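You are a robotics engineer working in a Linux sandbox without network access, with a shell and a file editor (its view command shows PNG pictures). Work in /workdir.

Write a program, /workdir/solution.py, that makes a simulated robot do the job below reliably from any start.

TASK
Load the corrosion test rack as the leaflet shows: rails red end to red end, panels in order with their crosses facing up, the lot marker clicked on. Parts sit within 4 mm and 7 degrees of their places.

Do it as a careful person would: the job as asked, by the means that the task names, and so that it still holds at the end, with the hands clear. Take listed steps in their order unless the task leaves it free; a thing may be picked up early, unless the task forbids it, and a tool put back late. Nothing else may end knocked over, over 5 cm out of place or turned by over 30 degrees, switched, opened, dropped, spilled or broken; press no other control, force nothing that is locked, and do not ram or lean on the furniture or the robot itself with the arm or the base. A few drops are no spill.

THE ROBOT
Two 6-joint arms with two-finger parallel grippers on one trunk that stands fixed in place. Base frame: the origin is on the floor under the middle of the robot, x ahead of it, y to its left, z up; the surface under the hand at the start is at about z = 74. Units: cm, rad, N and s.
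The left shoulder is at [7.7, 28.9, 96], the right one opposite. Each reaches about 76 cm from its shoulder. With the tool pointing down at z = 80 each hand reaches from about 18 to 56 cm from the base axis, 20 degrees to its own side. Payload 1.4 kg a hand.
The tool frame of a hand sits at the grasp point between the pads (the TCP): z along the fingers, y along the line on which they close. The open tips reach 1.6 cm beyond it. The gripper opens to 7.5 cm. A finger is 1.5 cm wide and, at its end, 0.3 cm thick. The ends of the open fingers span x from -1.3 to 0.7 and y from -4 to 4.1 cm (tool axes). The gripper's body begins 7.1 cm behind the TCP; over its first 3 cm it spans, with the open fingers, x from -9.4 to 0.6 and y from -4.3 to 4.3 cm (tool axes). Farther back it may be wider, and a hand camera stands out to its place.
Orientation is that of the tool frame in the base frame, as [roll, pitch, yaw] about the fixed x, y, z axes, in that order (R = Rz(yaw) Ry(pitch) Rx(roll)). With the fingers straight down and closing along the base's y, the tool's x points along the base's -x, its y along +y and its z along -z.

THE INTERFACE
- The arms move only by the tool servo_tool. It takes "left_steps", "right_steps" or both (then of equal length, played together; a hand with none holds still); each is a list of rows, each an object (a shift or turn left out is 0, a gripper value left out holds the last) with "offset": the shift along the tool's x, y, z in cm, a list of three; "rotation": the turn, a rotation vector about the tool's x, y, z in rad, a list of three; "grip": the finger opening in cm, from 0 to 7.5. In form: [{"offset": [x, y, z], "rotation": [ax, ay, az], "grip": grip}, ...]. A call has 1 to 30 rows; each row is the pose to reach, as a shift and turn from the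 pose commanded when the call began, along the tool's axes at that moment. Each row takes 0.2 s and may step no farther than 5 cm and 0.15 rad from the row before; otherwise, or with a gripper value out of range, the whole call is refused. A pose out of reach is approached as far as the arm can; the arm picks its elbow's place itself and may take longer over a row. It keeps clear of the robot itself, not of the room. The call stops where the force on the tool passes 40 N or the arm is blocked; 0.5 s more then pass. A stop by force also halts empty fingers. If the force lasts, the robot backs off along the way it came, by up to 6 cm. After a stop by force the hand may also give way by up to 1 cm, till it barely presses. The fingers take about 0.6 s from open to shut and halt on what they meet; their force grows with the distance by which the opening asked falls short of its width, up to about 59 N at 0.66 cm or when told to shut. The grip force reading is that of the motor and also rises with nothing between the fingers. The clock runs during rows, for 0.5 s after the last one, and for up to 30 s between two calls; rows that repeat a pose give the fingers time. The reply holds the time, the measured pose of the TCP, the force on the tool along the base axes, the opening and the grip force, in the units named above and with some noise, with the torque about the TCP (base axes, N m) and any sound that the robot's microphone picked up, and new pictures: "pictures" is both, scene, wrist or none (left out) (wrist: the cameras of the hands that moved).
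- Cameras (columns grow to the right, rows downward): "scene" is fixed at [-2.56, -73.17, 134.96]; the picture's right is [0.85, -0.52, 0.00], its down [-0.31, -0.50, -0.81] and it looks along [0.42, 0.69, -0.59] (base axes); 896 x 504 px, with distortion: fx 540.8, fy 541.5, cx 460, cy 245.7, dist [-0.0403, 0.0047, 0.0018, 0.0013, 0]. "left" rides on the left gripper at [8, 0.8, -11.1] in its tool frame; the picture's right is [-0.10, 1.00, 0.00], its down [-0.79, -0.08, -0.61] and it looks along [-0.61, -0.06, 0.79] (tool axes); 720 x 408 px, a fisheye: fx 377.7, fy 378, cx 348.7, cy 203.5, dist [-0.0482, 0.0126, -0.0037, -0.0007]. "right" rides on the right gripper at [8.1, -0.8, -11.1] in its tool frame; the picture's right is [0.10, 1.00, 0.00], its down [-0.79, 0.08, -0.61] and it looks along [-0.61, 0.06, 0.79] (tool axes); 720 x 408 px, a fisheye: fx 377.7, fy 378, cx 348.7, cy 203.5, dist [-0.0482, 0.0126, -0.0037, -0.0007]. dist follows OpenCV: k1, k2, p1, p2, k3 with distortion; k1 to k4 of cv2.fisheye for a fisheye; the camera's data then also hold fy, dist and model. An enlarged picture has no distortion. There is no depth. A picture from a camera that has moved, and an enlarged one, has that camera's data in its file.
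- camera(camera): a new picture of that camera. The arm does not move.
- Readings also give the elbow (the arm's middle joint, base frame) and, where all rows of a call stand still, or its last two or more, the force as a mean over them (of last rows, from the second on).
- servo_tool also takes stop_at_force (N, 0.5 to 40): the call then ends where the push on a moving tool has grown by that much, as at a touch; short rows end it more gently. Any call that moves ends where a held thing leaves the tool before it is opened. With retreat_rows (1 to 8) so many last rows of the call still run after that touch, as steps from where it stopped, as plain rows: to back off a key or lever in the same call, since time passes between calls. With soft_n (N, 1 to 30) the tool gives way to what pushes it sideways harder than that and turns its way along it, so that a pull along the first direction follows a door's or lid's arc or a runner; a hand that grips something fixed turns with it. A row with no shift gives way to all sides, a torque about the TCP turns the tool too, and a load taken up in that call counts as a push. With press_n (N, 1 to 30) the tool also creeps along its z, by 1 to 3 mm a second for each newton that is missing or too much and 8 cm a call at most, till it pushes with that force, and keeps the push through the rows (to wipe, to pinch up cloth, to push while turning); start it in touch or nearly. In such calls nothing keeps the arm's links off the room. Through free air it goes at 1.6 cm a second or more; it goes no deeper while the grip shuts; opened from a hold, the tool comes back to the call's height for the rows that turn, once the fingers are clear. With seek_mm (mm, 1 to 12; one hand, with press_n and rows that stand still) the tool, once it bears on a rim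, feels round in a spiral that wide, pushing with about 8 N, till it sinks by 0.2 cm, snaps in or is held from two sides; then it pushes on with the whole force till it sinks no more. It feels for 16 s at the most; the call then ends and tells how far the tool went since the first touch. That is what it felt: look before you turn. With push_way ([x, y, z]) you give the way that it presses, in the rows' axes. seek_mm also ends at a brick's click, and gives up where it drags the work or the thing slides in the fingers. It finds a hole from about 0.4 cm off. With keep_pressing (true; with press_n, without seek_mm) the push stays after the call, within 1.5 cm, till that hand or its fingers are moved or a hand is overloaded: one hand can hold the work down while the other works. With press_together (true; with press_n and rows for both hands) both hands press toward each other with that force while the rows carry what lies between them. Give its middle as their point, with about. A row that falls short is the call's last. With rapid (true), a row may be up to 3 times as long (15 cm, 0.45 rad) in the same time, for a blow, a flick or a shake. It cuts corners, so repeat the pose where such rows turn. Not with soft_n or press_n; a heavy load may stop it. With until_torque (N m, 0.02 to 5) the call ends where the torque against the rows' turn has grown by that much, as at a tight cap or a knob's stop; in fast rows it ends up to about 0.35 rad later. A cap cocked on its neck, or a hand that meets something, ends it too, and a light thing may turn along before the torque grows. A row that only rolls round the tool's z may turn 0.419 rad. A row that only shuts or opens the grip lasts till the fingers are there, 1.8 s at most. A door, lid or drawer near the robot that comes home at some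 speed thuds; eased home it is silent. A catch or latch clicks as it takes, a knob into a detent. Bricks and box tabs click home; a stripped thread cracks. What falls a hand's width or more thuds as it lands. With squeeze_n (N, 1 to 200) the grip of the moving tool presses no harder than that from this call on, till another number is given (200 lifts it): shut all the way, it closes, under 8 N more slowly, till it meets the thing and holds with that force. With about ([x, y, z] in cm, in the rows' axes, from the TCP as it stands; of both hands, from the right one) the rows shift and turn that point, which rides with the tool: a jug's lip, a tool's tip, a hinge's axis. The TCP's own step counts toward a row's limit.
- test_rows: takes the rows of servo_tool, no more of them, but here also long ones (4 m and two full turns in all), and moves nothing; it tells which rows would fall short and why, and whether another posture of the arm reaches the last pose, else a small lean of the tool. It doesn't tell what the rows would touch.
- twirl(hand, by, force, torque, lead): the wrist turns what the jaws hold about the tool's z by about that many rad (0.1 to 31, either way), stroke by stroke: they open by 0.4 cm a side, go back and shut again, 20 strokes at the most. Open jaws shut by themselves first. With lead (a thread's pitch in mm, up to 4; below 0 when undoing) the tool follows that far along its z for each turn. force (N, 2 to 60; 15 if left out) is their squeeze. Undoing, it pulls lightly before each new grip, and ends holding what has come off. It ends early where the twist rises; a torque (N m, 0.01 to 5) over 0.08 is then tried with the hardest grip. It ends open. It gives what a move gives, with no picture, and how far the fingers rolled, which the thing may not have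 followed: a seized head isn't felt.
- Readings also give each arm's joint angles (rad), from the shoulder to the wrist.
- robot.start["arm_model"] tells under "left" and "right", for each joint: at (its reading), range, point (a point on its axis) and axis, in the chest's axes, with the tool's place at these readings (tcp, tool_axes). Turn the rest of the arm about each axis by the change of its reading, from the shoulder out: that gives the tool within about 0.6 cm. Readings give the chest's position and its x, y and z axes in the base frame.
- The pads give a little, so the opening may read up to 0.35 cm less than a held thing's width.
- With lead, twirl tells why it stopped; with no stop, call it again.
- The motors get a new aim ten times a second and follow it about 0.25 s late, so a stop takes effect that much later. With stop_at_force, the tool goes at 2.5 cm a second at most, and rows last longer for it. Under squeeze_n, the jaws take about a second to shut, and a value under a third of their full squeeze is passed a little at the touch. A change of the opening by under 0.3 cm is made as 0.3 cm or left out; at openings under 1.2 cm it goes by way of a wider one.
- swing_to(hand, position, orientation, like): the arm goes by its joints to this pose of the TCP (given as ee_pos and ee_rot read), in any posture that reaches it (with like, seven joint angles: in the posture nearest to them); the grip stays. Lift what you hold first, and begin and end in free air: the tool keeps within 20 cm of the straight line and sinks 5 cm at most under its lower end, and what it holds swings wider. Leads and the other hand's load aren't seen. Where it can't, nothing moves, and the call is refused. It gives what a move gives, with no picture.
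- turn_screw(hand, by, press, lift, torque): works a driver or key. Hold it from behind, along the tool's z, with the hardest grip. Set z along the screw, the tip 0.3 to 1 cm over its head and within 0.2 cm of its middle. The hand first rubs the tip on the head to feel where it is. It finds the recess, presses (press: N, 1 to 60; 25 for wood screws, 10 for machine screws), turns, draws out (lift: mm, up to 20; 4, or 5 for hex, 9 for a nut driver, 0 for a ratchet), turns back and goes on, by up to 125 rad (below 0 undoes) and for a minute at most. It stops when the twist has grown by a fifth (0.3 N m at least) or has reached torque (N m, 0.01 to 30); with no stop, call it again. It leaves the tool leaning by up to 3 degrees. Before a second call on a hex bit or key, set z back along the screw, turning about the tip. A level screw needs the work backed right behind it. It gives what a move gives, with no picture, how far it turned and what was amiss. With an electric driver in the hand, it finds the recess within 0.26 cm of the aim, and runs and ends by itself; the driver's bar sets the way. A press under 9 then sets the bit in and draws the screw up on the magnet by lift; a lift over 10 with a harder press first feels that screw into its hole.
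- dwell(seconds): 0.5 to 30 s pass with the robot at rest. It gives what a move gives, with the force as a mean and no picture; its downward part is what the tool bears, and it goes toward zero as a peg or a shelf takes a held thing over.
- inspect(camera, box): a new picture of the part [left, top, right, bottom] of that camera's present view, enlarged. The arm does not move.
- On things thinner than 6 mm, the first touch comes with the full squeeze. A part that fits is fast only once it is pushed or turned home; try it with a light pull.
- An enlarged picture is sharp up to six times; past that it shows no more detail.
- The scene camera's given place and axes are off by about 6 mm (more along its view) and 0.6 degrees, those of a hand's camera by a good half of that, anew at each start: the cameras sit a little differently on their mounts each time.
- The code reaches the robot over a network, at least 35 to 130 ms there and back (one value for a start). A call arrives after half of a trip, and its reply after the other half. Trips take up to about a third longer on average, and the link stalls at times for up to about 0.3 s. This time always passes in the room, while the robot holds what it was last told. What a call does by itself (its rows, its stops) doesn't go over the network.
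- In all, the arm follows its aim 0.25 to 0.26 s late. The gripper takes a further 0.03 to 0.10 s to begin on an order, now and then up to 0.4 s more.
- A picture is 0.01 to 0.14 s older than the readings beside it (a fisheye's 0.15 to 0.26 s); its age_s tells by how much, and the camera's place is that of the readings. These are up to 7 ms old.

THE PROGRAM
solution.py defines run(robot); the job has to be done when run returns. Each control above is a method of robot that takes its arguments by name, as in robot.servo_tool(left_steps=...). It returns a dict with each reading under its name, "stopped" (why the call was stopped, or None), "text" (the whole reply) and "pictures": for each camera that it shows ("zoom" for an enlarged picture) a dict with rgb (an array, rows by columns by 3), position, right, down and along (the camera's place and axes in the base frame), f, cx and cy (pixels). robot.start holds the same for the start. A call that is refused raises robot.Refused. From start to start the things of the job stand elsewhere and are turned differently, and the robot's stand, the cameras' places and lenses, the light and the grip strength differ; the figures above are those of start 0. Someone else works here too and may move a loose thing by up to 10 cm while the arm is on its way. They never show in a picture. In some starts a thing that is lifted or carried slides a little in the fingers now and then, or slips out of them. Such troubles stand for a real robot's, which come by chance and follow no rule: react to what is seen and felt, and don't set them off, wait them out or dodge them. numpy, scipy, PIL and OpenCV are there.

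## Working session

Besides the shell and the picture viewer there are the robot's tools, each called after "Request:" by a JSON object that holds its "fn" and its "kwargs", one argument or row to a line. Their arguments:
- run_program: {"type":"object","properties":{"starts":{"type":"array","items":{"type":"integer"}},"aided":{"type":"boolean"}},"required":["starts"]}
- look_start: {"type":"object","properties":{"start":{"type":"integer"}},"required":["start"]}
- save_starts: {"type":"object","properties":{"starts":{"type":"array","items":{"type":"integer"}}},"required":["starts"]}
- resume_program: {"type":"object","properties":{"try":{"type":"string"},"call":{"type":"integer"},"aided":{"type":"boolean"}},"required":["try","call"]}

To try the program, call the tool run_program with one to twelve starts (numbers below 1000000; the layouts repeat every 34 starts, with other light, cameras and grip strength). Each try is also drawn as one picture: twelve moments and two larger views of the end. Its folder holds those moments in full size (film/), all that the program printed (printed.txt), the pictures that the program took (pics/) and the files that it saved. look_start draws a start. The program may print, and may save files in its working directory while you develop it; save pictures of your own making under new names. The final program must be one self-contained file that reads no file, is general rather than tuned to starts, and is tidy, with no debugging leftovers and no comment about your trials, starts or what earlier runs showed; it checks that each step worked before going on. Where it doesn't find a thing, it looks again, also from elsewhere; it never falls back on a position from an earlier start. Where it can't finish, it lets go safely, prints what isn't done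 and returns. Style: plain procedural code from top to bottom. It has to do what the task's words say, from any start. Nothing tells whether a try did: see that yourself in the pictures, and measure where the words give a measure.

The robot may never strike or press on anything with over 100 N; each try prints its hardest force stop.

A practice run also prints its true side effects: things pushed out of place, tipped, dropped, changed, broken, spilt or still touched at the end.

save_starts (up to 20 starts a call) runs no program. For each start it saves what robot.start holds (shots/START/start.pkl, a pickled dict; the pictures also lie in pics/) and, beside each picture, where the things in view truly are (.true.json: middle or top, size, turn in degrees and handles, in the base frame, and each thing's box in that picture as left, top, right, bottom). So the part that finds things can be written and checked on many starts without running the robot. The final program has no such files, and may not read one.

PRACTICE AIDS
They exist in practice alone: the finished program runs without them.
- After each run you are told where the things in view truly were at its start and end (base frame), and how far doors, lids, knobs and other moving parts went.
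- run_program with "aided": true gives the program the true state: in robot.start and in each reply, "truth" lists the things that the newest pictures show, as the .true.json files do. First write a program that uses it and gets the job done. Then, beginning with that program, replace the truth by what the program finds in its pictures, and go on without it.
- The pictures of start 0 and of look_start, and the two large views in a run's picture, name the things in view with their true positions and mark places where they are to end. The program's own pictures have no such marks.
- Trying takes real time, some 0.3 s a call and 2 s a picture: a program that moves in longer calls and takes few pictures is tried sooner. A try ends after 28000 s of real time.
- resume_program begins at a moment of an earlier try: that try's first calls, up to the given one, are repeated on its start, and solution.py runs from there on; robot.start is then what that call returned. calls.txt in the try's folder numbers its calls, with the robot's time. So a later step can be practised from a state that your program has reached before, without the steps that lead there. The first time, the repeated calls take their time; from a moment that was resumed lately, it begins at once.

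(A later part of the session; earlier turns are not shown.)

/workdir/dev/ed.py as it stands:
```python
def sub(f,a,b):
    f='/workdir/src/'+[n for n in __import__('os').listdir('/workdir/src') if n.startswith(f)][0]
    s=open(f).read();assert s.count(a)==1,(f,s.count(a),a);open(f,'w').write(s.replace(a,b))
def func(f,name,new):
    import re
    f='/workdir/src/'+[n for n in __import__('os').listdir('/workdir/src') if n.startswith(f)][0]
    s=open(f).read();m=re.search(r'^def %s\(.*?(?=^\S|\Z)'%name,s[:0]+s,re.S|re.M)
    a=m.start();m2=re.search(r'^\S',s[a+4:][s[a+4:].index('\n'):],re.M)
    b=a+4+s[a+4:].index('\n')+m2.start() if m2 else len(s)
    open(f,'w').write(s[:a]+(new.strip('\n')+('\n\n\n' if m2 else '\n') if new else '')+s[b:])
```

Request:
{"fn": "run_program", "kwargs": {
  "starts": [351,355,358,360,363,364]
}}

```text
start 351: the program ran to its end; ended at 747 s after 507 calls; force stops 0; side effects: none; picture: runs/050_start351/film.png
truly, at the start (base frame, cm): panel rack base middle [28.5, -12.3, 77.4], turned -100.0 degrees; slotted rail middle [35.7, -19.3, 76.7], turned -91.0 degrees; slotted rail middle [54.7, -19.5, 76.7], turned 89.0 degrees; zinc plated test panel middle [45.9, -46.4, 78.9], turned 179.0 degrees; copper plated test panel middle [53.4, -0.5, 78.9], turned -1.0 degrees; black oxide test panel middle [52.9, -38.5, 78.9], turned 179.0 degrees; blue painted test panel middle [46.5, 7.6, 78.9], turned 179.0 degrees; yellow painted test panel middle [38.9, -38.3, 78.9], turned -1.0 degrees; green painted test panel middle [39.4, -0.4, 78.9], turned 179.0 degrees; lot marker middle [32.7, -48.7, 76.1], turned -155.0 degrees; red banana plug middle [55.2, 19.5, 74.6], turned -90.0 degrees; red banana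 plug middle [55.2, 23.5, 74.6], turned -90.0 degrees; yellow banana plug middle [55.2, 28.0, 74.6], turned -90.0 degrees; yellow banana plug middle [55.2, 32.0, 74.6], turned -90.0 degrees; corrosion test kit board middle [43.2, -19.4, 75.3], turned -91.0 degrees; black banana plug middle [55.2, -57.5, 74.6], turned -90.0 degrees
truly, at the end (base frame, cm): panel rack base middle [30.3, -11.6, 77.4], turned -92.0 degrees; slotted rail middle [28.8, -11.6, 78.2], turned -92.0 degrees; slotted rail middle [31.8, -11.7, 78.2], turned -92.0 degrees; zinc plated test panel middle [30.6, -3.4, 81.5], turned -92.0 degrees; copper plated test panel middle [30.5, -6.3, 81.5], turned -92.0 degrees; black oxide test panel middle [30.5, -9.2, 81.5], turned -92.0 degrees; blue painted test panel middle [30.3, -12.1, 81.5], turned -92.0 degrees; yellow painted test panel middle [30.1, -15.0, 81.5], turned -92.0 degrees; green painted test panel middle [30.0, -17.9, 81.5], turned -92.0 degrees; lot marker middle [29.9, -23.0, 79.9], turned -103.0 degrees; black banana plug middle [55.2, -57.5, 74.6], turned -90.0 degrees; black banana plug middle [55.2, -61.5, 74.6], turned -90.0 degrees; green banana plug middle [55.2, -66.0, 74.6], turned -90.0 degrees

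start 355: the program ran to its end; ended at 707 s after 465 calls; force stops 0; side effects: none; picture: runs/050_start355/film.png
truly, at the start (base frame, cm): panel rack base middle [47.1, -22.8, 77.4], turned -90.0 degrees; slotted rail middle [35.0, -19.8, 76.7], turned 96.0 degrees; slotted rail middle [61.0, -23.2, 76.7], turned 87.0 degrees; zinc plated test panel middle [48.0, -49.8, 78.9], turned 180.0 degrees; copper plated test panel middle [55.1, -3.8, 78.9], turned 0.0 degrees; black oxide test panel middle [55.0, -41.8, 78.9], turned 180.0 degrees; blue painted test panel middle [48.2, 4.2, 78.9], turned 180.0 degrees; yellow painted test panel middle [41.0, -41.8, 78.9], turned 0.0 degrees; green painted test panel middle [41.1, -3.8, 78.9], turned 180.0 degrees; lot marker middle [39.0, -55.0, 76.1], turned 59.0 degrees; corrosion test kit board middle [45.1, -22.8, 75.3], turned -90.0 degrees; red banana plug middle [55.2, 14.5, 74.6], turned -90.0 degrees; red banana plug middle [55.2, 18.5, 74.6], turned -90.0 degrees; yellow banana plug middle [55.2, 23.0, 74.6], turned -90.0 degrees; yellow banana plug middle [55.2, 27.0, 74.6], turned -90.0 degrees
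truly, at the end (base frame, cm): panel rack base middle [47.1, -23.0, 77.4], turned -91.0 degrees; slotted rail middle [48.6, -23.1, 78.2], turned -90.0 degrees; slotted rail middle [45.5, -23.0, 78.2], turned -91.0 degrees; zinc plated test panel middle [47.1, -14.8, 81.5], turned -91.0 degrees; copper plated test panel middle [47.2, -17.7, 81.5], turned -91.0 degrees; black oxide test panel middle [47.1, -20.6, 81.5], turned -91.0 degrees; blue painted test panel middle [47.1, -23.5, 81.5], turned -91.0 degrees; yellow painted test panel middle [47.2, -26.4, 81.5], turned -91.0 degrees; green painted test panel middle [46.9, -29.3, 81.5], turned -91.0 degrees; lot marker middle [47.0, -34.4, 79.9], turned -95.0 degrees

start 358: the program ran to its end; ended at 1029 s after 651 calls; force stops 0; side effects: none; picture: runs/050_start358/film.png
truly, at the start (base frame, cm): panel rack base middle [43.0, 5.9, 77.4], turned 141.0 degrees; slotted rail middle [40.4, 28.3, 76.7], turned -50.0 degrees; slotted rail middle [48.3, 37.0, 76.7], turned 135.0 degrees; zinc plated test panel middle [61.6, 12.0, 78.9], turned -135.0 degrees; copper plated test panel middle [33.7, 49.2, 78.9], turned 45.0 degrees; black oxide test panel middle [60.8, 22.6, 78.9], turned -135.0 degrees; blue painted test panel middle [23.1, 49.8, 78.9], turned -135.0 degrees; yellow painted test panel middle [51.0, 12.6, 78.9], turned 45.0 degrees; green painted test panel middle [23.9, 39.2, 78.9], turned -135.0 degrees; lot marker middle [54.6, 12.9, 76.1], turned 149.0 degrees; corrosion test kit board middle [40.2, 28.8, 75.3], turned -45.0 degrees; red banana plug middle [21.7, 63.4, 74.6], turned -45.0 degrees; red banana plug middle [18.9, 66.3, 74.6], turned -45.0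 degrees; leaflet middle [59.9, 56.0, 87.3], turned -34.0 degrees
truly, at the end (base frame, cm): panel rack base middle [43.0, 7.9, 77.4], turned 136.0 degrees; slotted rail middle [41.9, 6.8, 78.2], turned 136.0 degrees; slotted rail middle [44.0, 9.0, 78.2], turned 136.0 degrees; zinc plated test panel middle [48.9, 2.3, 81.5], turned 136.0 degrees; copper plated test panel middle [46.8, 4.2, 81.5], turned 136.0 degrees; black oxide test panel middle [44.6, 6.1, 81.5], turned 136.0 degrees; blue painted test panel middle [42.6, 8.3, 81.5], turned 136.0 degrees; yellow painted test panel middle [40.6, 10.3, 81.5], turned 136.0 degrees; green painted test panel middle [38.5, 12.3, 81.5], turned 136.0 degrees; lot marker middle [34.8, 15.8, 79.9], turned 77.0 degrees; red banana plug middle [21.7, 63.4, 74.6], turned -45.0 degrees; red banana plug middle [18.9, 66.3, 74.6], turned -45.0 degrees; yellow banana plug middle [15.7, 69.4, 74.6], turned -45.0 degrees; yellow banana plug middle [12.9, 72.3, 74.6], turned -45.0 degrees; red test lead middle [31.2, 75.7, 74.3]; yellow test lead middle [25.2, 81.7, 74.3]

start 360: the program ran to its end; ended at 870 s after 560 calls; force stops 0; side effects: none; picture: runs/050_start360/film.png
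truly, at the start (base frame, cm): panel rack base middle [34.3, -1.8, 77.4], turned 91.0 degrees; slotted rail middle [40.7, -9.1, 76.7], turned -90.0 degrees; slotted rail middle [61.9, -11.5, 76.7], turned 89.0 degrees; zinc plated test panel middle [51.0, -36.2, 78.9], turned 180.0 degrees; copper plated test panel middle [58.3, 9.8, 78.9], turned 0.0 degrees; black oxide test panel middle [58.1, -28.2, 78.9], turned 180.0 degrees; blue painted test panel middle [51.4, 17.8, 78.9], turned 180.0 degrees; yellow painted test panel middle [44.1, -28.1, 78.9], turned 0.0 degrees; green painted test panel middle [44.3, 9.9, 78.9], turned 180.0 degrees; lot marker middle [35.2, -31.0, 76.1], turned 13.0 degrees; corrosion test kit board middle [48.2, -9.1, 75.3], turned -90.0 degrees; black banana plug middle [60.2, -47.5, 74.6], turned -90.0 degrees; black banana plug middle [60.2, -51.5, 74.6], turned -90.0 degrees; red banana plug middle [60.2, 29.5, 74.6], turned -90.0 degrees; green banana plug middle [60.2, -56.0, 74.6], turned -90.0 degrees
truly, at the end (base frame, cm): panel rack base middle [35.3, -2.6, 77.4], turned 88.0 degrees; slotted rail middle [36.9, -2.7, 78.2], turned 88.0 degrees; slotted rail middle [33.8, -2.6, 78.2], turned 88.0 degrees; zinc plated test panel middle [35.0, -10.8, 81.5], turned 88.0 degrees; copper plated test panel middle [35.2, -7.9, 81.5], turned 88.0 degrees; black oxide test panel middle [35.3, -5.0, 81.5], turned 88.0 degrees; blue painted test panel middle [35.4, -2.1, 81.5], turned 88.0 degrees; yellow painted test panel middle [35.4, 0.8, 81.5], turned 88.0 degrees; green painted test panel middle [35.6, 3.7, 81.5], turned 88.0 degrees; lot marker middle [35.7, 8.8, 79.9], turned 154.0 degrees

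start 363: the program ran to its end; ended at 1020 s after 694 calls; force stops 0; side effects: none; picture: runs/050_start363/film.png
truly, at the start (base frame, cm): panel rack base middle [28.0, -4.8, 76.9], turned 92.0 degrees; slotted rail middle [37.1, -8.4, 76.7], turned -90.0 degrees; slotted rail middle [56.1, -8.3, 76.7], turned 90.0 degrees; zinc plated test panel middle [47.7, -35.3, 78.9], turned -180.0 degrees; copper plated test panel middle [54.5, 10.7, 78.9], turned 0.0 degrees; black oxide test panel middle [54.7, -27.3, 78.9], turned -180.0 degrees; blue painted test panel middle [47.5, 18.7, 78.9], turned -180.0 degrees; yellow painted test panel middle [40.7, -27.4, 78.9], turned 0.0 degrees; green painted test panel middle [40.5, 10.6, 78.9], turned -180.0 degrees; lot marker middle [33.3, -35.8, 76.1], turned -150.0 degrees; corrosion test kit board middle [44.6, -8.3, 75.3], turned -90.0 degrees; black banana plug middle [55.2, -47.5, 74.6], turned -90.0 degrees; black banana plug middle [55.2, -51.5, 74.6], turned -90.0 degrees; green banana plug middle [55.2, -56.0, 74.6], turned -90.0 degrees; red banana plug middle [55.2, 29.5, 74.6], turned -90.0 degrees; green banana plug middle [55.2, -60.0, 74.6], turned -90.0 degrees
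truly, at the end (base frame, cm): panel rack base middle [31.9, -4.7, 77.4], turned 89.0 degrees; slotted rail middle [30.4, -4.7, 78.2], turned 89.0 degrees; slotted rail middle [33.4, -4.7, 78.2], turned 89.0 degrees; zinc plated test panel middle [31.7, -12.9, 81.5], turned 89.0 degrees; copper plated test panel middle [31.9, -10.0, 81.5], turned 89.0 degrees; black oxide test panel middle [32.0, -7.1, 81.5], turned 89.0 degrees; blue painted test panel middle [32.0, -4.2, 81.5], turned 89.0 degrees; yellow painted test panel middle [31.8, -1.3, 81.5], turned 89.0 degrees; green painted test panel middle [31.9, 1.6, 81.5], turned 89.0 degrees; lot marker middle [32.0, 6.7, 79.9], turned 166.0 degrees; green banana plug middle [55.2, -56.0, 74.6], turned -90.0 degrees; black banana plug middle [55.2, -51.5, 74.6], turned -90.0 degrees; green banana plug middle [55.2, -60.0, 74.6], turned -90.0 degrees; black banana plug middle [55.2, -47.5, 74.6], turned -90.0 degrees
setback first rail the base lies otherwise than thought
setback first rail no clear way for the left hand
setback first rail the first rail is not where it was
setback zinc the zinc is not where it was

start 364: the program ran to its end; ended at 1042 s after 656 calls; force stops 0; side effects: none; picture: runs/050_start364/film.png
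truly, at the start (base frame, cm): panel rack base middle [42.1, -10.5, 77.4], turned 139.0 degrees; slotted rail middle [49.2, -7.0, 76.7], turned -45.0 degrees; slotted rail middle [62.7, 6.4, 76.7], turned 135.0 degrees; zinc plated test panel middle [75.7, -18.8, 78.9], turned -135.0 degrees; copper plated test panel middle [48.3, 18.8, 78.9], turned 45.0 degrees; black oxide test panel middle [75.0, -8.2, 78.9], turned -135.0 degrees; blue painted test panel middle [37.7, 19.6, 78.9], turned -135.0 degrees; yellow painted test panel middle [65.1, -18.1, 78.9], turned 45.0 degrees; green painted test panel middle [38.4, 9.0, 78.9], turned -135.0 degrees; lot marker middle [72.3, -24.3, 76.1], turned 84.0 degrees; red banana plug middle [35.9, 35.1, 74.6], turned -45.0 degrees; red banana plug middle [33.0, 38.0, 74.6], turned -45.0 degrees; yellow banana plug middle [29.8, 41.2, 74.6], turned -45.0 degrees; yellow banana plug middle [27.0, 44.0, 74.6], turned -45.0 degrees; corrosion test kit board middle [54.6, -1.7, 75.3], turned -45.0 degrees; red test lead middle [45.3, 47.4, 74.3]
truly, at the end (base frame, cm): panel rack base middle [43.6, -8.9, 77.4], turned 133.0 degrees; slotted rail middle [44.6, -7.8, 78.2], turned 133.0 degrees; slotted rail middle [42.4, -9.9, 78.2], turned 133.0 degrees; zinc plated test panel middle [49.2, -14.8, 81.5], turned 133.0 degrees; copper plated test panel middle [47.1, -12.8, 81.5], turned 133.0 degrees; black oxide test panel middle [45.3, -10.5, 81.5], turned 133.0 degrees; blue painted test panel middle [43.2, -8.5, 81.5], turned 133.0 degrees; yellow painted test panel middle [41.2, -6.4, 81.5], turned 133.0 degrees; green painted test panel middle [39.3, -4.2, 81.5], turned 133.0 degrees; lot marker middle [35.8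, -0.6, 79.9], turned 123.0 degrees; yellow banana plug middle [27.0, 44.0, 74.6], turned -45.0 degrees; yellow banana plug middle [29.8, 41.2, 74.6], turned -45.0 degrees; yellow test lead middle [39.3, 53.4, 74.3]; red banana plug middle [33.0, 38.0, 74.6], turned -45.0 degrees; red banana plug middle [35.9, 35.1, 74.6], turned -45.0 degrees; red test lead middle [45.3, 47.4, 74.3]
```

```bash
cd /workdir && for s in 351 358 360 363 364; do grep -h "closing base" runs/050_start$s/log.txt | tr -s ' '; done; ./ev 050 363 6 | cut -c1-150; cat dev/rs.py; grep -n . runs/049_start355/calls.txt | sed -n '1,3p;22,27p' | cut -c1-110; grep -n "\b33[0-9]\.\|\b34[0-9]\." runs/049_start355/calls.txt | cut -c1-100 | head
```

```text
 63.1 closing base [ 0.12 0. -0.12 0.12 0.23 -0.23]
 67.9 closing base [ 0.01 0.04 -0.07 0.06 -0.1 0.08]
 59.4 closing base [-0.05 -0.04 -0.12 0.15 -0.03 0. ]
 88.9 closing base [-0.08 0.13 -0.07 -0.12 0.07 -0.01]
 62.9 closing base [-0.07 -0. -0.08 -0.21 -0.47 -0.2 ]
18.0 s7sz
  match marker edges 0.73 0.73 105.0 [ 0.01 -0. 0. -0. 0. 0.1 ]
  STEP base pick right 0.37 6.55 [ 0. 0. -1. 0. 0. 2.01]
52.6 s8r
55.9 s9r
68.0 s10r
  SETBACK the base lies otherwise than thought 

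138.3 s23r
150.5 s24l
150.5 s25lz
  match first rail edges 0.62 0.76 122.0 [-0.01 -0.01 0. 0.04 -0.01 -0.06]
  match first rail edges 0.73 0.75 389.0 [-0.04 -0.09 -0.11 1.73 -0.04 -0.26]
  hold first rail [ 0.15 0.02 -0.01 -0.04 -1.85 0.36] there [True, True] 2
  SETBACK no clear way for the left hand 

180.6 s28l
180.6 s29lz
  match first rail edges 0.73 0.74 115.0 [-0.02 0.01 0.02 0.06 -0.01 -0.16]
  match first rail edges 0.85 0.85 365.0 [-0. 0.02 0.03 0.08 0.02 -0.07]
  hold first rail [ 0.05 0. -0.13 -0.01 -1.93 0.28] there [True, True] 2
  servo right 7 F [-1. -0.5 0. ] op 0.0 lag [-0.74 0.77 0.27 0.74 -0.45 -0.36] TEXT stopped in row 6 (right hand): the held thing left the tool; the c
  SETBACK the first rail is not where it was 

367.6 s62r
  match zinc edges 0.74 0.39 93.0 [ 0. 0.01 0. -0. 0. -0.25]
373.7 s63r
  match zinc edges 0.74 0.73 93.0 [ 0. -0.01 -0. 0. -0. -0.18]
  closing zinc [-0.01 -0.05 0.05 0.07 0.18 0.12]
  servo right 10 F [-0.8 0.4 -3.2] op 0.0 lag [ 0.05 0.04 -2.12 0.02 0.1 0.05] TEXT stopped in row 7 (right hand): the held thing left the tool; the c
  SETBACK the zinc is not where it was 

def restore(robot, run, n):
    import glob
    d = _pk.load(open(glob.glob(f'/workdir/runs/{run}*/s{n:03d}.pkl')[0], 'rb'))
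    ARMS.clear(); ARMS.update(d['arms']); THINGS.clear(); STATE.update(d.get('state', {})); STATE.update(robot=robot, setbacks=0)
    for k, t in d['things'].items(): THINGS[k] = dict(t, shape=shape(t['kind']))
1:1 1.6 s servo_tool
2:2 1.7 s camera
3:3 3.4 s servo_tool
22:22 60.6 s servo_tool
23:23 60.7 s camera
24:24 62.2 s servo_tool
25:25 63.5 s servo_tool
26:26 64.9 s servo_tool
27:27 66.3 s servo_tool
145:145 331.0 s servo_tool
146:146 333.6 s servo_tool
147:147 335.3 s servo_tool
148:148 336.7 s servo_tool
149:149 337.7 s servo_tool
150:150 337.9 s test_rows
151:151 344.2 s servo_tool
152:152 348.2 s servo_tool
153:153 349.6 s servo_tool
154:154 349.6 s camera
```

```bash
cd /workdir; ls; wc -l src/*.py; cat build.py; ls dev
```

```text
build.py
crop
dev
ev
lay.py
layouts.txt
lg
my
pics
runs
shots
sm
sn
solution.py
src
start0
    91 src/10_head.py
   120 src/20_shapes.py
   162 src/30_arm.py
   261 src/40_motion.py
   236 src/50_vision.py
   452 src/60_find.py
   385 src/70_plan.py
   307 src/75_look.py
   427 src/80_job.py
  2441 total
import glob,sys,re
mode=sys.argv[1] if len(sys.argv)>1 else 'dbg'
src=''.join(open(f).read() for f in sorted(glob.glob('/workdir/src/*.py')))
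if mode=='final': src=''.join(l for l in src.splitlines(True) if '#DBG' not in l)
else: src+='\n'+open('/workdir/dev/dbg.py').read()+''.join('\n'+open(f).read() for f in sys.argv[2:])
compile(src,'solution.py','exec')
open('/workdir/solution.py','w').write(src);print(len(src.splitlines()),'lines')
a1.py
a2.py
acc.py
bundle.py
c1.py
c2.py
c3.py
c4.py
cal1.py
cal2.py
cal3.py
cal4.py
cal5.py
cal6.py
cal7.py
dbg.py
drop.py
e1.py
e2.py
e3.py
ed.py
eng0.py
explib.py
explib2.py
geom.py
hs.py
kin.py
ld.py
lib.py
mock0.py
mont.py
o1.py
p1.py
p10.py
p11.py
p12.py
p13.py
p14.py
p15.py
p16.py
p17.py
p18.py
p19.py
p2.py
p20.py
p21.py
p22.py
p23.py
p24.py
p25.py
p26.py
p27.py
p28.py
p29.py
p3.py
p30.py
p31.py
p32.py
p33.py
p34.py
p35.py
p36.py
p37.py
p38.py
p39.py
p4.py
p40.py
p41.py
p42.py
p43.py
p5.py
p6.py
p7.py
p8.py
p9.py
route2.py
rs.py
short.py
slab.py
src_p20
src_p24
src_p26
src_p30
src_p34
src_p38
src_p40
st1.py
st2.py
t1.py
t10.py
t11.py
t12.py
t13.py
t14.py
t15.py
t16.py
t17.py
t18.py
t19.py
t2.py
t20.py
t21.py
t22.py
t23.py
t24.py
t25.py
t26.py
t27.py
t28.py
t29.py
t3.py
t30.py
t31.py
t32.py
t33.py
t34.py
t35.py
t4.py
t5.py
t6.py
t7.py
t8.py
t9.py
x1.py
x2.py
x20.py
x21.py
x22.py
x23.py
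x24.py
x25.py
x26.py
x27.py
x28.py
x29.py
x3.py
x30.py
```

```bash
cd /workdir; cat dev/p43.py | head -40; python3 build.py final; grep -nE 'DBG|log\(|snap\(|open\(' solution.py; sed -n 1,100p solution.py
```

```text
exec(open('/workdir/dev/ed.py').read())
sub('70',"np.pi / 4 * Z), 0\n","np.pi / 4 * Z), np.zeros((8, 1))\n")
sub('70',"return np.eye(4)[None], 0\n","return np.eye(4)[None], np.zeros((1, 1))\n")
sub('70',"""    costs = np.min([reach_costs(hand, name, poses, grasps, widths, wide_opening) for hand in HANDS], (0, 2))
""","""    leans, lean_costs = pick_leans(dict(thing, pose=poses[0]), grasps, True)
    lean, k = RANDOM.permutation(np.argwhere(np.isfinite(lean_costs + widths)))[:1200].T
    costs = np.min([in_parts(lambda part: reach_costs(hand, name, part, leans[lean] @ grasps[k], widths[k], wide_opening), poses, 16)
                    + (lean_costs + 0 * widths)[lean, k] for hand in HANDS], (0, 2))
""")
2406 lines
751:        light = np.log(cv2.GaussianBlur(view['smooth'], (0, 0), max(0.5, blur / 4)) + 40)
871:# Colours as the mean and spread of log(R/G), log(B/G) and the log of the brightest channel.
903:    red, green, blue = np.moveaxis(np.log(rgb.astype(np.float32) + 12), -1, 0)
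921:    costs = [sum(((shade - row[1 + k]) / row[4 + k]) ** 2 + 2 * float(np.log(row[4 + k])) for k, shade in enumerate(shades))
1181:    light = np.log(cv2.remap(view['smooth'], spots.astype(np.float32), None, cv2.INTER_LINEAR).sum(-1) + 30)
"""Loads the corrosion test rack: two rails, six panels and the lot marker.

The program keeps a 3-D model of the kit and fits its edges to the pictures. That tells where
the things lie, where a hand truly is and how a part sits in the fingers. Grasps and paths are
chosen against the same model. Lengths are in cm; a pose is a 4 x 4 matrix.
"""
from itertools import islice, product

import cv2
import numpy as np
from numpy.linalg import inv, norm
from scipy.optimize import linear_sum_assignment
from scipy.spatial import ConvexHull
from scipy.spatial.transform import Rotation

HANDS = ('left', 'right')
OTHER = {'left': 'right', 'right': 'left'}
PANELS = ('zinc', 'copper', 'black', 'blue', 'yellow', 'green')  # from the red end, as in the leaflet
RAILS = ('first rail', 'second rail')
ORDER = RAILS + PANELS + ('marker',)
TABLE_Z, BOARD_Z = 74.0, 75.2
X, Y, Z = np.eye(3)

STATE = {}   # the robot, the scene camera and other things that are learned as the job goes on
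ARMS = {}    # for each hand: its readings, what it holds and how far the readings are off
THINGS = {}  # for each thing that has been found: its kind, its pose and the hand that holds it
TINTS = {}   # for each camera: its colour cast
CACHE = {}
RANDOM = np.random.default_rng(0)


# ---------------------------------------------------------------- poses

def frame(shift=(0, 0, 0), turn=(0, 0, 0)):
    """A pose from a shift and a rotation vector; either may be a stack."""
    shift, turn = np.broadcast_arrays(np.asarray(shift, float), np.asarray(turn, float))
    pose = np.zeros(shift.shape[:-1] + (4, 4))
    pose[..., :3, :3] = Rotation.from_rotvec(turn.reshape(-1, 3).copy()).as_matrix().reshape(shift.shape + (3,))
    pose[..., :3, 3] = shift
    pose[..., 3, 3] = 1
    return pose


def from_axes(y, z, origin):
    pose = np.eye(4)
    pose[:3] = np.column_stack([np.cross(y, z), y, z, origin])
    return pose


def turn_of(pose):
    return Rotation.from_matrix(pose[..., :3, :3].reshape(-1, 3, 3)).as_rotvec().reshape(pose.shape[:-2] + (3,))


def apply(pose, points):
    return np.asarray(points, float) @ np.swapaxes(pose[..., :3, :3], -1, -2) + pose[..., None, :3, 3]


def shifted(pose, shift):
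    return frame(shift) @ pose


def moved(pose, change):
    """The pose after a shift and a turn about its own origin, both in base axes."""
    new = frame(turn=change[..., 3:]) @ pose
    new[..., :3, 3] = pose[..., :3, 3] + change[..., :3]
    return new


def change_of(old, new):
    return np.concatenate([new[..., :3, 3] - old[..., :3, 3], turn_of(new @ inv(old))], -1)


def apart(one, other):
    """The distance and the angle between two poses."""
    change = change_of(one, other)
    return norm(change[..., :3], axis=-1), norm(change[..., 3:], axis=-1)


def unit(vectors):
    return vectors / np.maximum(norm(vectors, axis=-1, keepdims=True), 1e-9)


def in_parts(work, stack, size=400):
    """Works through a long stack part by part, which takes little memory."""
    return np.concatenate([work(stack[first:first + size]) for first in range(0, len(stack), size)])


def cached(key, make):
    if key not in CACHE:
        CACHE[key] = make()
    return CACHE[key]


# ---------------------------------------------------------------- shapes
# A shape is a list of convex solids, each with its paint. Base and rail have their red end at -x,
# a panel has its cross at +x, and the marker has its hole at -z.

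LEAN, SAG = np.radians(20), np.radians(2.3)  # of a slot, and of a panel that rests in it beyond that
SLOTS = -7.381 + 2.897 * np.arange(6)  # along a rail, at its top
SLOT_FLOOR, RACK_FLOOR, RACK_TOP, PEG_X = 1.34, 1.55, 3.4, 11.4
```

```bash
cd /workdir; cat src/80_job.py
```

```text
# ---------------------------------------------------------------- handling the parts

ENTRY = {'rail': RACK_TOP - RACK_FLOOR, 'panel': 1.72, 'marker': 1.0}  # how deep a part goes in
CAUGHT = 0.68  # a part that stops this far above its seat has not gone in
MAX_SETBACKS = 9  # for each part


def raised(pose, height):
    return shifted(pose, height * way_out(pose))


def carry_to(name, pose, step=1.5, **options):
    return move_line(THINGS[name]['hand'], pose @ inv(THINGS[name]['hold']), step, **options)


def close_on(hand, name, grasp, width, least=0):
    """Shuts the fingers, to no less than the given opening, on a thing, which lines up with their pads."""
    thing = THINGS[name]
    hold = between_pads(inv(tool_pose(hand)) @ thing['pose'], grasp)
    log('closing', name, change_of(np.eye(4), inv(tool_pose(hand)) @ thing['pose'] @ grasp) * [1, 1, 1, 57, 57, 57])  #DBG
    set_grip(hand, least, 6)
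    if is_empty(hand, width) or ARMS[hand]['opening'] > width + 0.25:
        set_grip(hand, wide_opening(width), 4)
        if thing['hand']:
            raise Stuck('the fingers missed the ' + name)
        lose(name, 'the fingers missed the %s')
    thing.update(hand=hand, width=width, seated=False, askew=False, grasp=grasp, hold=hold)
    carry_along()


def let_go(hand):
    thing = THINGS[load_of(hand)]
    way = way_off(thing['pose'], tool_pose(hand))
    set_grip(hand, release_opening(thing['width']), 4)
    thing['hand'] = None
    for height in (2.5, HOVER - 2.5):
        move_line(hand, shifted(tool_pose(hand), height * way), 0.8)


def pick(name, hand, grasp, lean, width):
    thing = THINGS[name]
    planned, way = thing['pose'], way_off(thing['pose'] @ lean, thing['pose'] @ lean @ grasp)
    lowest = -0.12 if thing['kind'] == 'panel' and abs(planned[2, 0]) > 0.9 else 0
    snug = name == 'base'  # it leaves the open fingers little room, so they are lined up before they pass its rim
    stops = ((4.7, 4.3), (3.9, 3.6), ()) if snug else ((2.5,), (), ())

    def tool_at(height):
        return shifted(thing['pose'] @ lean @ grasp, height * way)

    set_grip(hand, wide_opening(width))
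    travel(hand, tool_at(HOVER))
    for stage in range(3):
        view = look(hand)
        if stage == 2:
            examine(name, [view])
        elif is_gone(name, view):
            lose(name)
        if stage == 0:
            notice_changes(view)
            read_marks([view], thing)
        distance, angle = apart(planned, thing['pose'])
        if distance > 1 or angle > 0.25:
            raise Stuck('the %s lies otherwise than thought' % name)
        for height in stops[stage]:
            move_line(hand, tool_at(height), 0.7, share=0.4)
        if stage == 1 and not feel_along(hand, [tool_at(0)], 0.5 + 0.1 * min(STATE['setbacks'], 2), tool_at(0)[:3, 1] * snug):
            raise Stuck('the hand met something above the ' + name)
    if apart(tool_pose(hand), tool_at(lowest))[0] > 0.11:
        move_line(hand, tool_at(lowest))
    close_on(hand, name, lean @ grasp if np.allclose(lean[2, 2], 1) else grasp, width)
    if name == 'base':  # it is heavy, and is lifted so little that it cannot drop out of the fingers
        carry_to(name, raised(level(thing['pose']), 1), 0.4)
    else:
        move_line(hand, shifted(tool_pose(hand), HOVER * way), 0.6)
    check_hold(name, [look(hand)])


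def rail_way(seat, hold, hand):
    """A rail has little play along its length: one end goes in first and slides up to the wall, then the other follows."""
    ways = []
    for end in (1, -1):
        corner = frame((10 * end, 0, 0.6))
        tilted = [frame((x * end, 0, z)) @ corner @ frame(turn=tilt * end * Y) @ inv(corner) for x, z, tilt in
                  ((-0.3, 2.25, 0.06), (-0.3, 1.25, 0.06), (0.27, 1.25, 0.06), (0.25, 1.25, 0), (0.2, 1.0, 0), (0.03, 0.7, 0), (0, -0.05, 0))]
        ways.append(np.array(tilted))
    return sorted(ways, key=lambda way: -solve(hand, seat @ way @ inv(hold))[1].min())[STATE['setbacks'] % 2]


def feel_round(name, seat):
    """Where a part has come down on the rim of its peg or slot, tries it at places round about until it slides home.

    A slanting hand slips forward as it bears on the peg, so the places for the marker lie a little behind."""
    thing = THINGS[name]
    hand, entry, steps = thing['hand'], ENTRY[thing['kind']], np.arange(10)[:, None]
    if name == 'marker':
        offsets = -0.1 * tool_pose(hand)[:3, 2] * (1, 1, 0) + 0.08 * np.sqrt(steps) * (np.cos(2.4 * steps) * X + np.sin(2.4 * steps) * Y)
    else:
        offsets = np.outer((0.28, -0.28, 0.56, -0.56), thing['pose'][:3, 0])
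    for offset in offsets:
        if (inv(THINGS['base']['pose'] @ seat) @ thing['pose'])[2, 3] > CAUGHT:
            log('peck', (inv(THINGS['base']['pose'] @ seat) @ thing['pose'])[:3, 3], offset)  #DBG
            carry_to(name, raised(shifted(THINGS['base']['pose'] @ seat, offset), entry + 1.1), 0.5, share=0)
            if name != 'marker':
                examine('base', [look(hand)])
            place = shifted(THINGS['base']['pose'] @ seat, offset)
            for height in (0.7, 0.3):
                carry_to(name, raised(place, entry + height), 0.5, share=0.4)
            feel_along(hand, [place @ inv(thing['hold'])], 0.35)


def insert(name, hand, goal, final):
    """Lines a held part up over a place on the base, by eye, and lowers it in by feel."""
    thing = THINGS[name]
    kind, seat, planned = thing['kind'], inv(THINGS['base']['pose']) @ goal, goal @ inv(thing['hold'])
    way = rail_way(goal, thing['hold'], hand) if kind == 'rail' else frame(np.outer([ENTRY[kind] + 0.4, -0.05], Z))
    edge = thing['shape']['points'][thing['shape']['points'][:, 2] < thing['shape']['points'][:, 2].min() + 0.01]

    def target(offset=np.eye(4)):
        return THINGS['base']['pose'] @ seat @ offset

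    travel(hand, raised(goal, HOVER) @ inv(thing['hold']))
    for stage in range(6):
        views = [look(hand)]
        if stage == 1 or check_hold(name, views) is False and stage == 0:
            views += side_views(thing) or close_up(STATE['scene'], middle_of(thing) - 2 * Z, 11)
            there = check_hold(name, views)
            if there is False and STATE['setbacks'] < 3:
                raise Stuck('cannot make out how the %s sits in the fingers' % name)
            if there and kind == 'panel':
                read_marks(views[1:], thing)
                make_sure_of(name, 1)
        if is_gone('base', *views):
            lose('base')
        park(OTHER[hand])
        if stage == 0:
            notice_changes(views[0])
        distance, angle = apart(planned, target() @ inv(thing['hold']))
        if distance > 0.8 or angle > 0.1:
            raise Stuck('the %s or the base has shifted' % name)
        miss = inv(target(way[0])) @ thing['pose']
        error = norm((apply(miss, edge) - edge)[:, :2], axis=1).max()
        log('stage', stage, miss[:3, 3], turn_of(miss) * 57, 'error', error)  #DBG
        if stage >= 2 and error < 0.07 + 0.02 * (stage - 2):
            break
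        for height in (1.2,) if stage == 0 else (0.7, 0.35, 0):
            carry_to(name, raised(target(way[0]), height), 0.7, share=0.4)
    STATE['clicked'] = STATE['clicked'] and name != 'marker'
    feel_along(hand, [target(offset) @ inv(thing['hold']) for offset in way[1:]], steer=goal[:3, 1] * (kind == 'panel'))
    if kind == 'marker' or kind == 'panel' and STATE['setbacks'] > 1:
        feel_round(name, seat)
    views = [look(hand)]
    check_hold(name, views)
    examine('base', views)
    miss = inv(target()) @ thing['pose']
    log('inserted', miss[:3, 3], turn_of(miss) * 57)  #DBG
    if miss[2, 3] > CAUGHT:
        carry_to(name, raised(thing['pose'], 3), 0.5)
        raise Stuck('the %s did not go in' % name)
    sag = frame(turn=-SAG * Y * (kind == 'panel') * np.sign(seat[0, 0]))
    thing.update(seated=final, seat=seat @ sag, pose=target(sag))
    let_go(hand)
    if final and not check_seat(name, [look(hand)] + close_up(STATE['scene'], middle_of(thing), 11)):
        check_seat(name, side_views(thing))


def check_seat(name, views):
    """Checks that a part sits in its place; if not, it counts as loose again. Tells whether the views showed it well."""
    thing, fits = THINGS[name], []
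    if not views:
        return False
    examine('base', views)
    for shift, turn in ((0.12, 0.01 if name in RAILS else 0.03), (0.5, 0.04 if name in RAILS else 0.12)):
        motion, found, counts, left = fit(views, [thing], middle_of(thing), doubt_of(shift, turn))
        fits.append((found[0] * min(1, counts[0] / 15), counts[0], motion @ thing['pose']))
    seen = dict(thing)
    there = believe(views, seen, *fits)
    lean = norm(np.cross(seen['pose'][:3, 2], thing['pose'][:3, 2]))
    log('seat check', name, there, middle_of(seen) - middle_of(thing), lean * 57, 'spread', spread_of(thing, left), len(views))  #DBG
    if there is False:
        lose(name)
    miss, spread = (middle_of(seen) - middle_of(thing)) @ THINGS['base']['pose'][:3, :3], spread_of(thing, left)
    plain = there and spread < 0.15
    if name in PANELS:  # a panel has play across the rack
        miss[1] += thing['seat'][1, 3]
        thing['seat'][1, 3] = miss[1] if plain else thing['seat'][1, 3]
    if norm(miss) > max(0.38, 2 * spread) or lean > max(0.08, 0.45 * spread):
        thing.update(seated=False, pose=seen['pose'])
        raise Stuck('the %s does not sit right' % name)
    return plain


def click_marker():
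    """Pushes the marker home with shut fingertips, a little harder each time, until it is heard to click."""
    marker = THINGS['marker']
    hand, slant = fingertips_on('marker', [middle_of(marker) + 1.3 * Z])

    def tips_at(height):
        return shifted(slant, middle_of(marker) + (1.3 + height) * Z)

    park(OTHER[hand])
    set_grip(hand, 0, 4)
    travel(hand, tips_at(4))
    for height in (1.0, 0.3):
        check_seat('marker', [look(hand)])
        move_line(hand, tips_at(height), 0.5, share=0.4)
    resting = ARMS[hand]['force'][2]
    for step in [0.6] + [0.3] * 15:
        drift = (tool_pose(hand) - tips_at(0))[:3, 3] * (1, 1, 0)
        free = follow(hand, line(ARMS[hand]['order'], shifted(ARMS[hand]['order'], -0.5 * drift - step * Z), 0.15), 0)
        if STATE['clicked'] or not free or ARMS[hand]['force'][2] - resting > 35:
            break
    move_line(hand, tips_at(0.5), 0.3, share=0)
    move_line(hand, tips_at(HOVER), 0.8)
    check_seat('marker', [look(hand)])
    if not STATE['clicked']:
        raise Stuck('the marker did not click')


def drag(name):
    """Draws a lying part clear under the fingertips, if there is a way to."""
    thing, shift = THINGS[name], way_to_drag(name)
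    if shift is None:
        return
    middle = middle_of(thing)
    height = 1 / np.abs(thing['pose'][2, :3] / boxes_of(thing['kind'], thing['pose'])[0][1]).max()
    hand, slant = fingertips_on(name, [middle + height * Z, middle + height * Z + shift])
    park(OTHER[hand])
    set_grip(hand, 0, 4)
    travel(hand, shifted(slant, middle + (height + 4) * Z))
    for gap in (1.0, 0.3):
        if is_gone(name, look(hand)):
            lose(name)
        move_line(hand, shifted(slant, middle_of(thing) + (height + gap) * Z), 0.5, share=0.4)
    start, resting = tool_pose(hand), ARMS[hand]['force'][2]
    for depth in (0.9, 1.4, 1.9, 2.4):
        move_line(hand, shifted(start, -depth * Z), 0.3, share=0, stop_at_force=25)
        if ARMS[hand]['force'][2] - resting > 6:
            break
    move_line(hand, shifted(start, shift + 0.5 * unit(shift) - depth * Z), 0.3, share=0, stop_at_force=25)
    thing['pose'] = shifted(thing['pose'], (tool_pose(hand) - start)[:3, 3] * (1, 1, 0))
    log('dragged', shift, (tool_pose(hand) - start)[:3, 3], ARMS[hand]['force'])  #DBG
    for _ in range(2):
        move_line(hand, shifted(tool_pose(hand), 2.5 * Z), 0.8, share=0)


def set_down(name, hand, goal):
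    thing = THINGS[name]
    if name == 'base' and apart(thing['pose'], goal)[0] < 6:
        carry_to(name, raised(goal, 1), 0.5)
    else:
        travel(hand, raised(goal, HOVER) @ inv(thing['hold']))
    for height in (1.0, -0.05):
        view = look(hand)
        check_hold(name, [view])
        notice_changes(view)
        carry_to(name, raised(goal, height), 0.4, share=0.3 * (height > 0))
    let_go(hand)
    thing['pose'] = goal
    if is_gone(name, look(hand)):
        lose(name)


def put_down(hand):
    """Lowers a part, as it is held, on to a free spot of the board and lets it go."""
    name = load_of(hand)
    thing, spots = THINGS[name], apply(THINGS['board']['pose'], RANDOM.uniform((-13, -32, 0), (13, 32, 0), (600, 3)))
    poses = frame(turn=RANDOM.uniform(-np.pi, np.pi, (600, 1)) * Z) @ thing['pose']
    corners = apply(poses, thing['shape']['points'])
    poses = shifted(poses, spots + (0.1 - corners[..., 2].min(1, keepdims=True)) * Z - corners.mean(1) * (1, 1, 0))
    poses = poses[clear_on_board(name, poses, 1.5)]
    if len(poses):
        costs = reach_costs(hand, name, poses, inv(thing['hold'])[None], np.array([thing['width']]), release_opening)[:, 0]
        if np.isfinite(costs.min()):
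            goal = poses[(costs + 0.02 * apart(poses, thing['pose'])[0]).argmin()]
            travel(hand, raised(goal, HOVER) @ inv(thing['hold']))
            look(hand)
    feel_along(hand, [shifted(tool_pose(hand), (BOARD_Z - apply(thing['pose'], thing['shape']['points'])[:, 2].min()) * Z)])
    let_go(hand)


def hand_over(name, giver, meeting, grasp, width):
    thing, taker = THINGS[name], OTHER[giver]
    travel(giver, meeting @ inv(thing['hold']))
    check_hold(name, [look(giver)])
    set_grip(taker, wide_opening(width))
    travel(taker, thing['pose'] @ grasp @ frame(-HOVER * Z))
    for back in (2.5, 0, 0):
        view = look(taker)
        held = [thing] + [body for body in view['robot'] if body['name'] == giver + ' fingers']
        match = align_camera(view, 1.5 * (reading_doubt(taker) + reading_doubt(giver)), tool_pose(taker)[:3, 3], held)
        log(' meet', match, change_of(tool_pose(taker), view['pose'] @ inv(ARMS[taker]['mount'])) * [1, 1, 1, 57, 57, 57])  #DBG
        snap('meet', view)  #DBG
        if match > 0.3:
            learn_error(taker, view['pose'] @ inv(ARMS[taker]['mount']), 0)
            check_hold(name, [view])
        if not feel_along(taker, [thing['pose'] @ grasp @ frame(-back * Z)]):
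            raise Stuck('the hands met too early')
    old_width, least = thing['width'], max(width - 0.9, 0)  # should the part fall, the fingers must not catch the other hand
    close_on(taker, name, grasp, width, least)
    set_grip(giver, wide_opening(old_width), 4)
    move_line(giver, tool_pose(giver) @ frame(-HOVER * Z), 0.8)
    if is_empty(taker, width):
        lose(name, 'the %s fell between the hands')
    if least:
        set_grip(taker, 0)
    park(giver)
    check_hold(name, [look(taker)])


# ---------------------------------------------------------------- the job

def is_done(name):
    return is_seated(name) and (name != 'marker' or STATE['clicked'])


def most_urgent(due, held):
    """The thing to be handled next, and the poses to bring it to.

    Before the first rail goes in, the base has to stand firm and the marker must not teeter on the edge of the board."""
    marker = THINGS['marker']['pose'][:3, 3]
    preparing = not held and due == ORDER[0] and (STATE['setbacks'] < 3 or THINGS['base']['pose'][2, 2] < 0.99)
    if preparing and inset([marker])[0] < 0.4 and marker[2] > BOARD_Z + 0.5:
        return 'marker', places_aside('marker')
    if held == 'base' or preparing and not base_is_steady() and len(steady_poses()):
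        return 'base', steady_poses()
    if held not in (None, due):
        return held, places_aside(held)
    return due, THINGS['base']['pose'] @ seats_of(due)


def take_step(due):
    """Does the next step towards having a part in its seat."""
    held = load_of('left') or load_of('right')
    if held and THINGS[held]['askew']:
        put_down(THINGS[held]['hand'])
        lose(held)
    if missing():
        search()
    if THINGS[due]['seated']:
        return click_marker()
    name, goals = most_urgent(due, held)
    make_sure_of(name, 3)
    step = plan(name, goals)
    blocker = step is None and not THINGS[name]['hand'] and in_the_way(name, goals)
    if blocker:
        name, step = blocker, plan(blocker, places_aside(blocker))
    if step is None:
        if THINGS[name]['hand']:
            put_down(THINGS[name]['hand'])
        elif abs(THINGS[name]['pose'][2, 2]) < 0.9 or name == 'marker':
            drag(name)
        lose(name, 'there is no way to bring the %s to its place')
    log('STEP', name, step['do'], step['hand'], step['cost'], step.get('width'), step['grasp'][:3, 2:].T.ravel() if 'grasp' in step else '')  #DBG
    park(OTHER[step['hand']])
    final = name == due and step['do'] == 'place'
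    if step['do'] == 'pick':
        pick(name, step['hand'], step['grasp'], step['lean'], step['width'])
    elif step['do'] == 'hand over':
        hand_over(name, step['hand'], step['goal'], step['grasp'], step['width'])
    elif final or name in PANELS:
        insert(name, step['hand'], step['goal'], final)
    else:
        set_down(name, step['hand'], step['goal'])


def back_off():
    """After a setback: hands that are close to something rise clear."""
    for hand in HANDS:
        if free_space(hand, solve(hand, tool_pose(hand))[0][None])[0] < 1.5:
            move_line(hand, shifted(tool_pose(hand), 4 * Z), 0.7, stop_at_force=25)


def check_rack():
    """With the hands clear, looks whether every part is still in its place."""
    for hand in HANDS:
        park(hand)
    views = close_up(look('scene'), middle_of(THINGS['base']) + 3 * Z, 15)
    for name in ORDER:
        check_seat(name, views)


def load_rack():
    """Works through the parts in their order; after a setback it backs off, looks and plans anew."""
    setbacks, setback = dict.fromkeys(ORDER + (None,), 0), None
    while True:
        name = next((name for name in ORDER if not is_done(name)), None)
        STATE['setbacks'] = setbacks[name]
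        try:
            if setback:
                back_off()
            setback = None
            if name is None:
                return check_rack()
            take_step(name)
        except (Stuck, STATE['robot'].Refused) as reason:
            log('SETBACK', reason)  #DBG
            print('setback', name, reason)  #DBG
            setback = reason
            setbacks[name] += 1
            if setbacks[name] > MAX_SETBACKS:
                raise


def withdraw():
    """Puts down what is held and takes the hands clear."""
    for hand in HANDS:
        try:
            if load_of(hand):
                put_down(hand)
            back_off()
            park(hand)
        except (Stuck, STATE['robot'].Refused) as reason:
            print('The %s hand is not back at its side: %s.' % (hand, reason))


def run(robot):
    try:
        survey(robot)
        report()  #DBG
        load_rack()
    except (Stuck, robot.Refused) as reason:
        print('Stopped: %s. Not done: %s.' % (reason, ', '.join(name for name in ORDER if not is_done(name)) or 'the last check'))
        if 'scene' in STATE:
            withdraw()
    report()  #DBG
```

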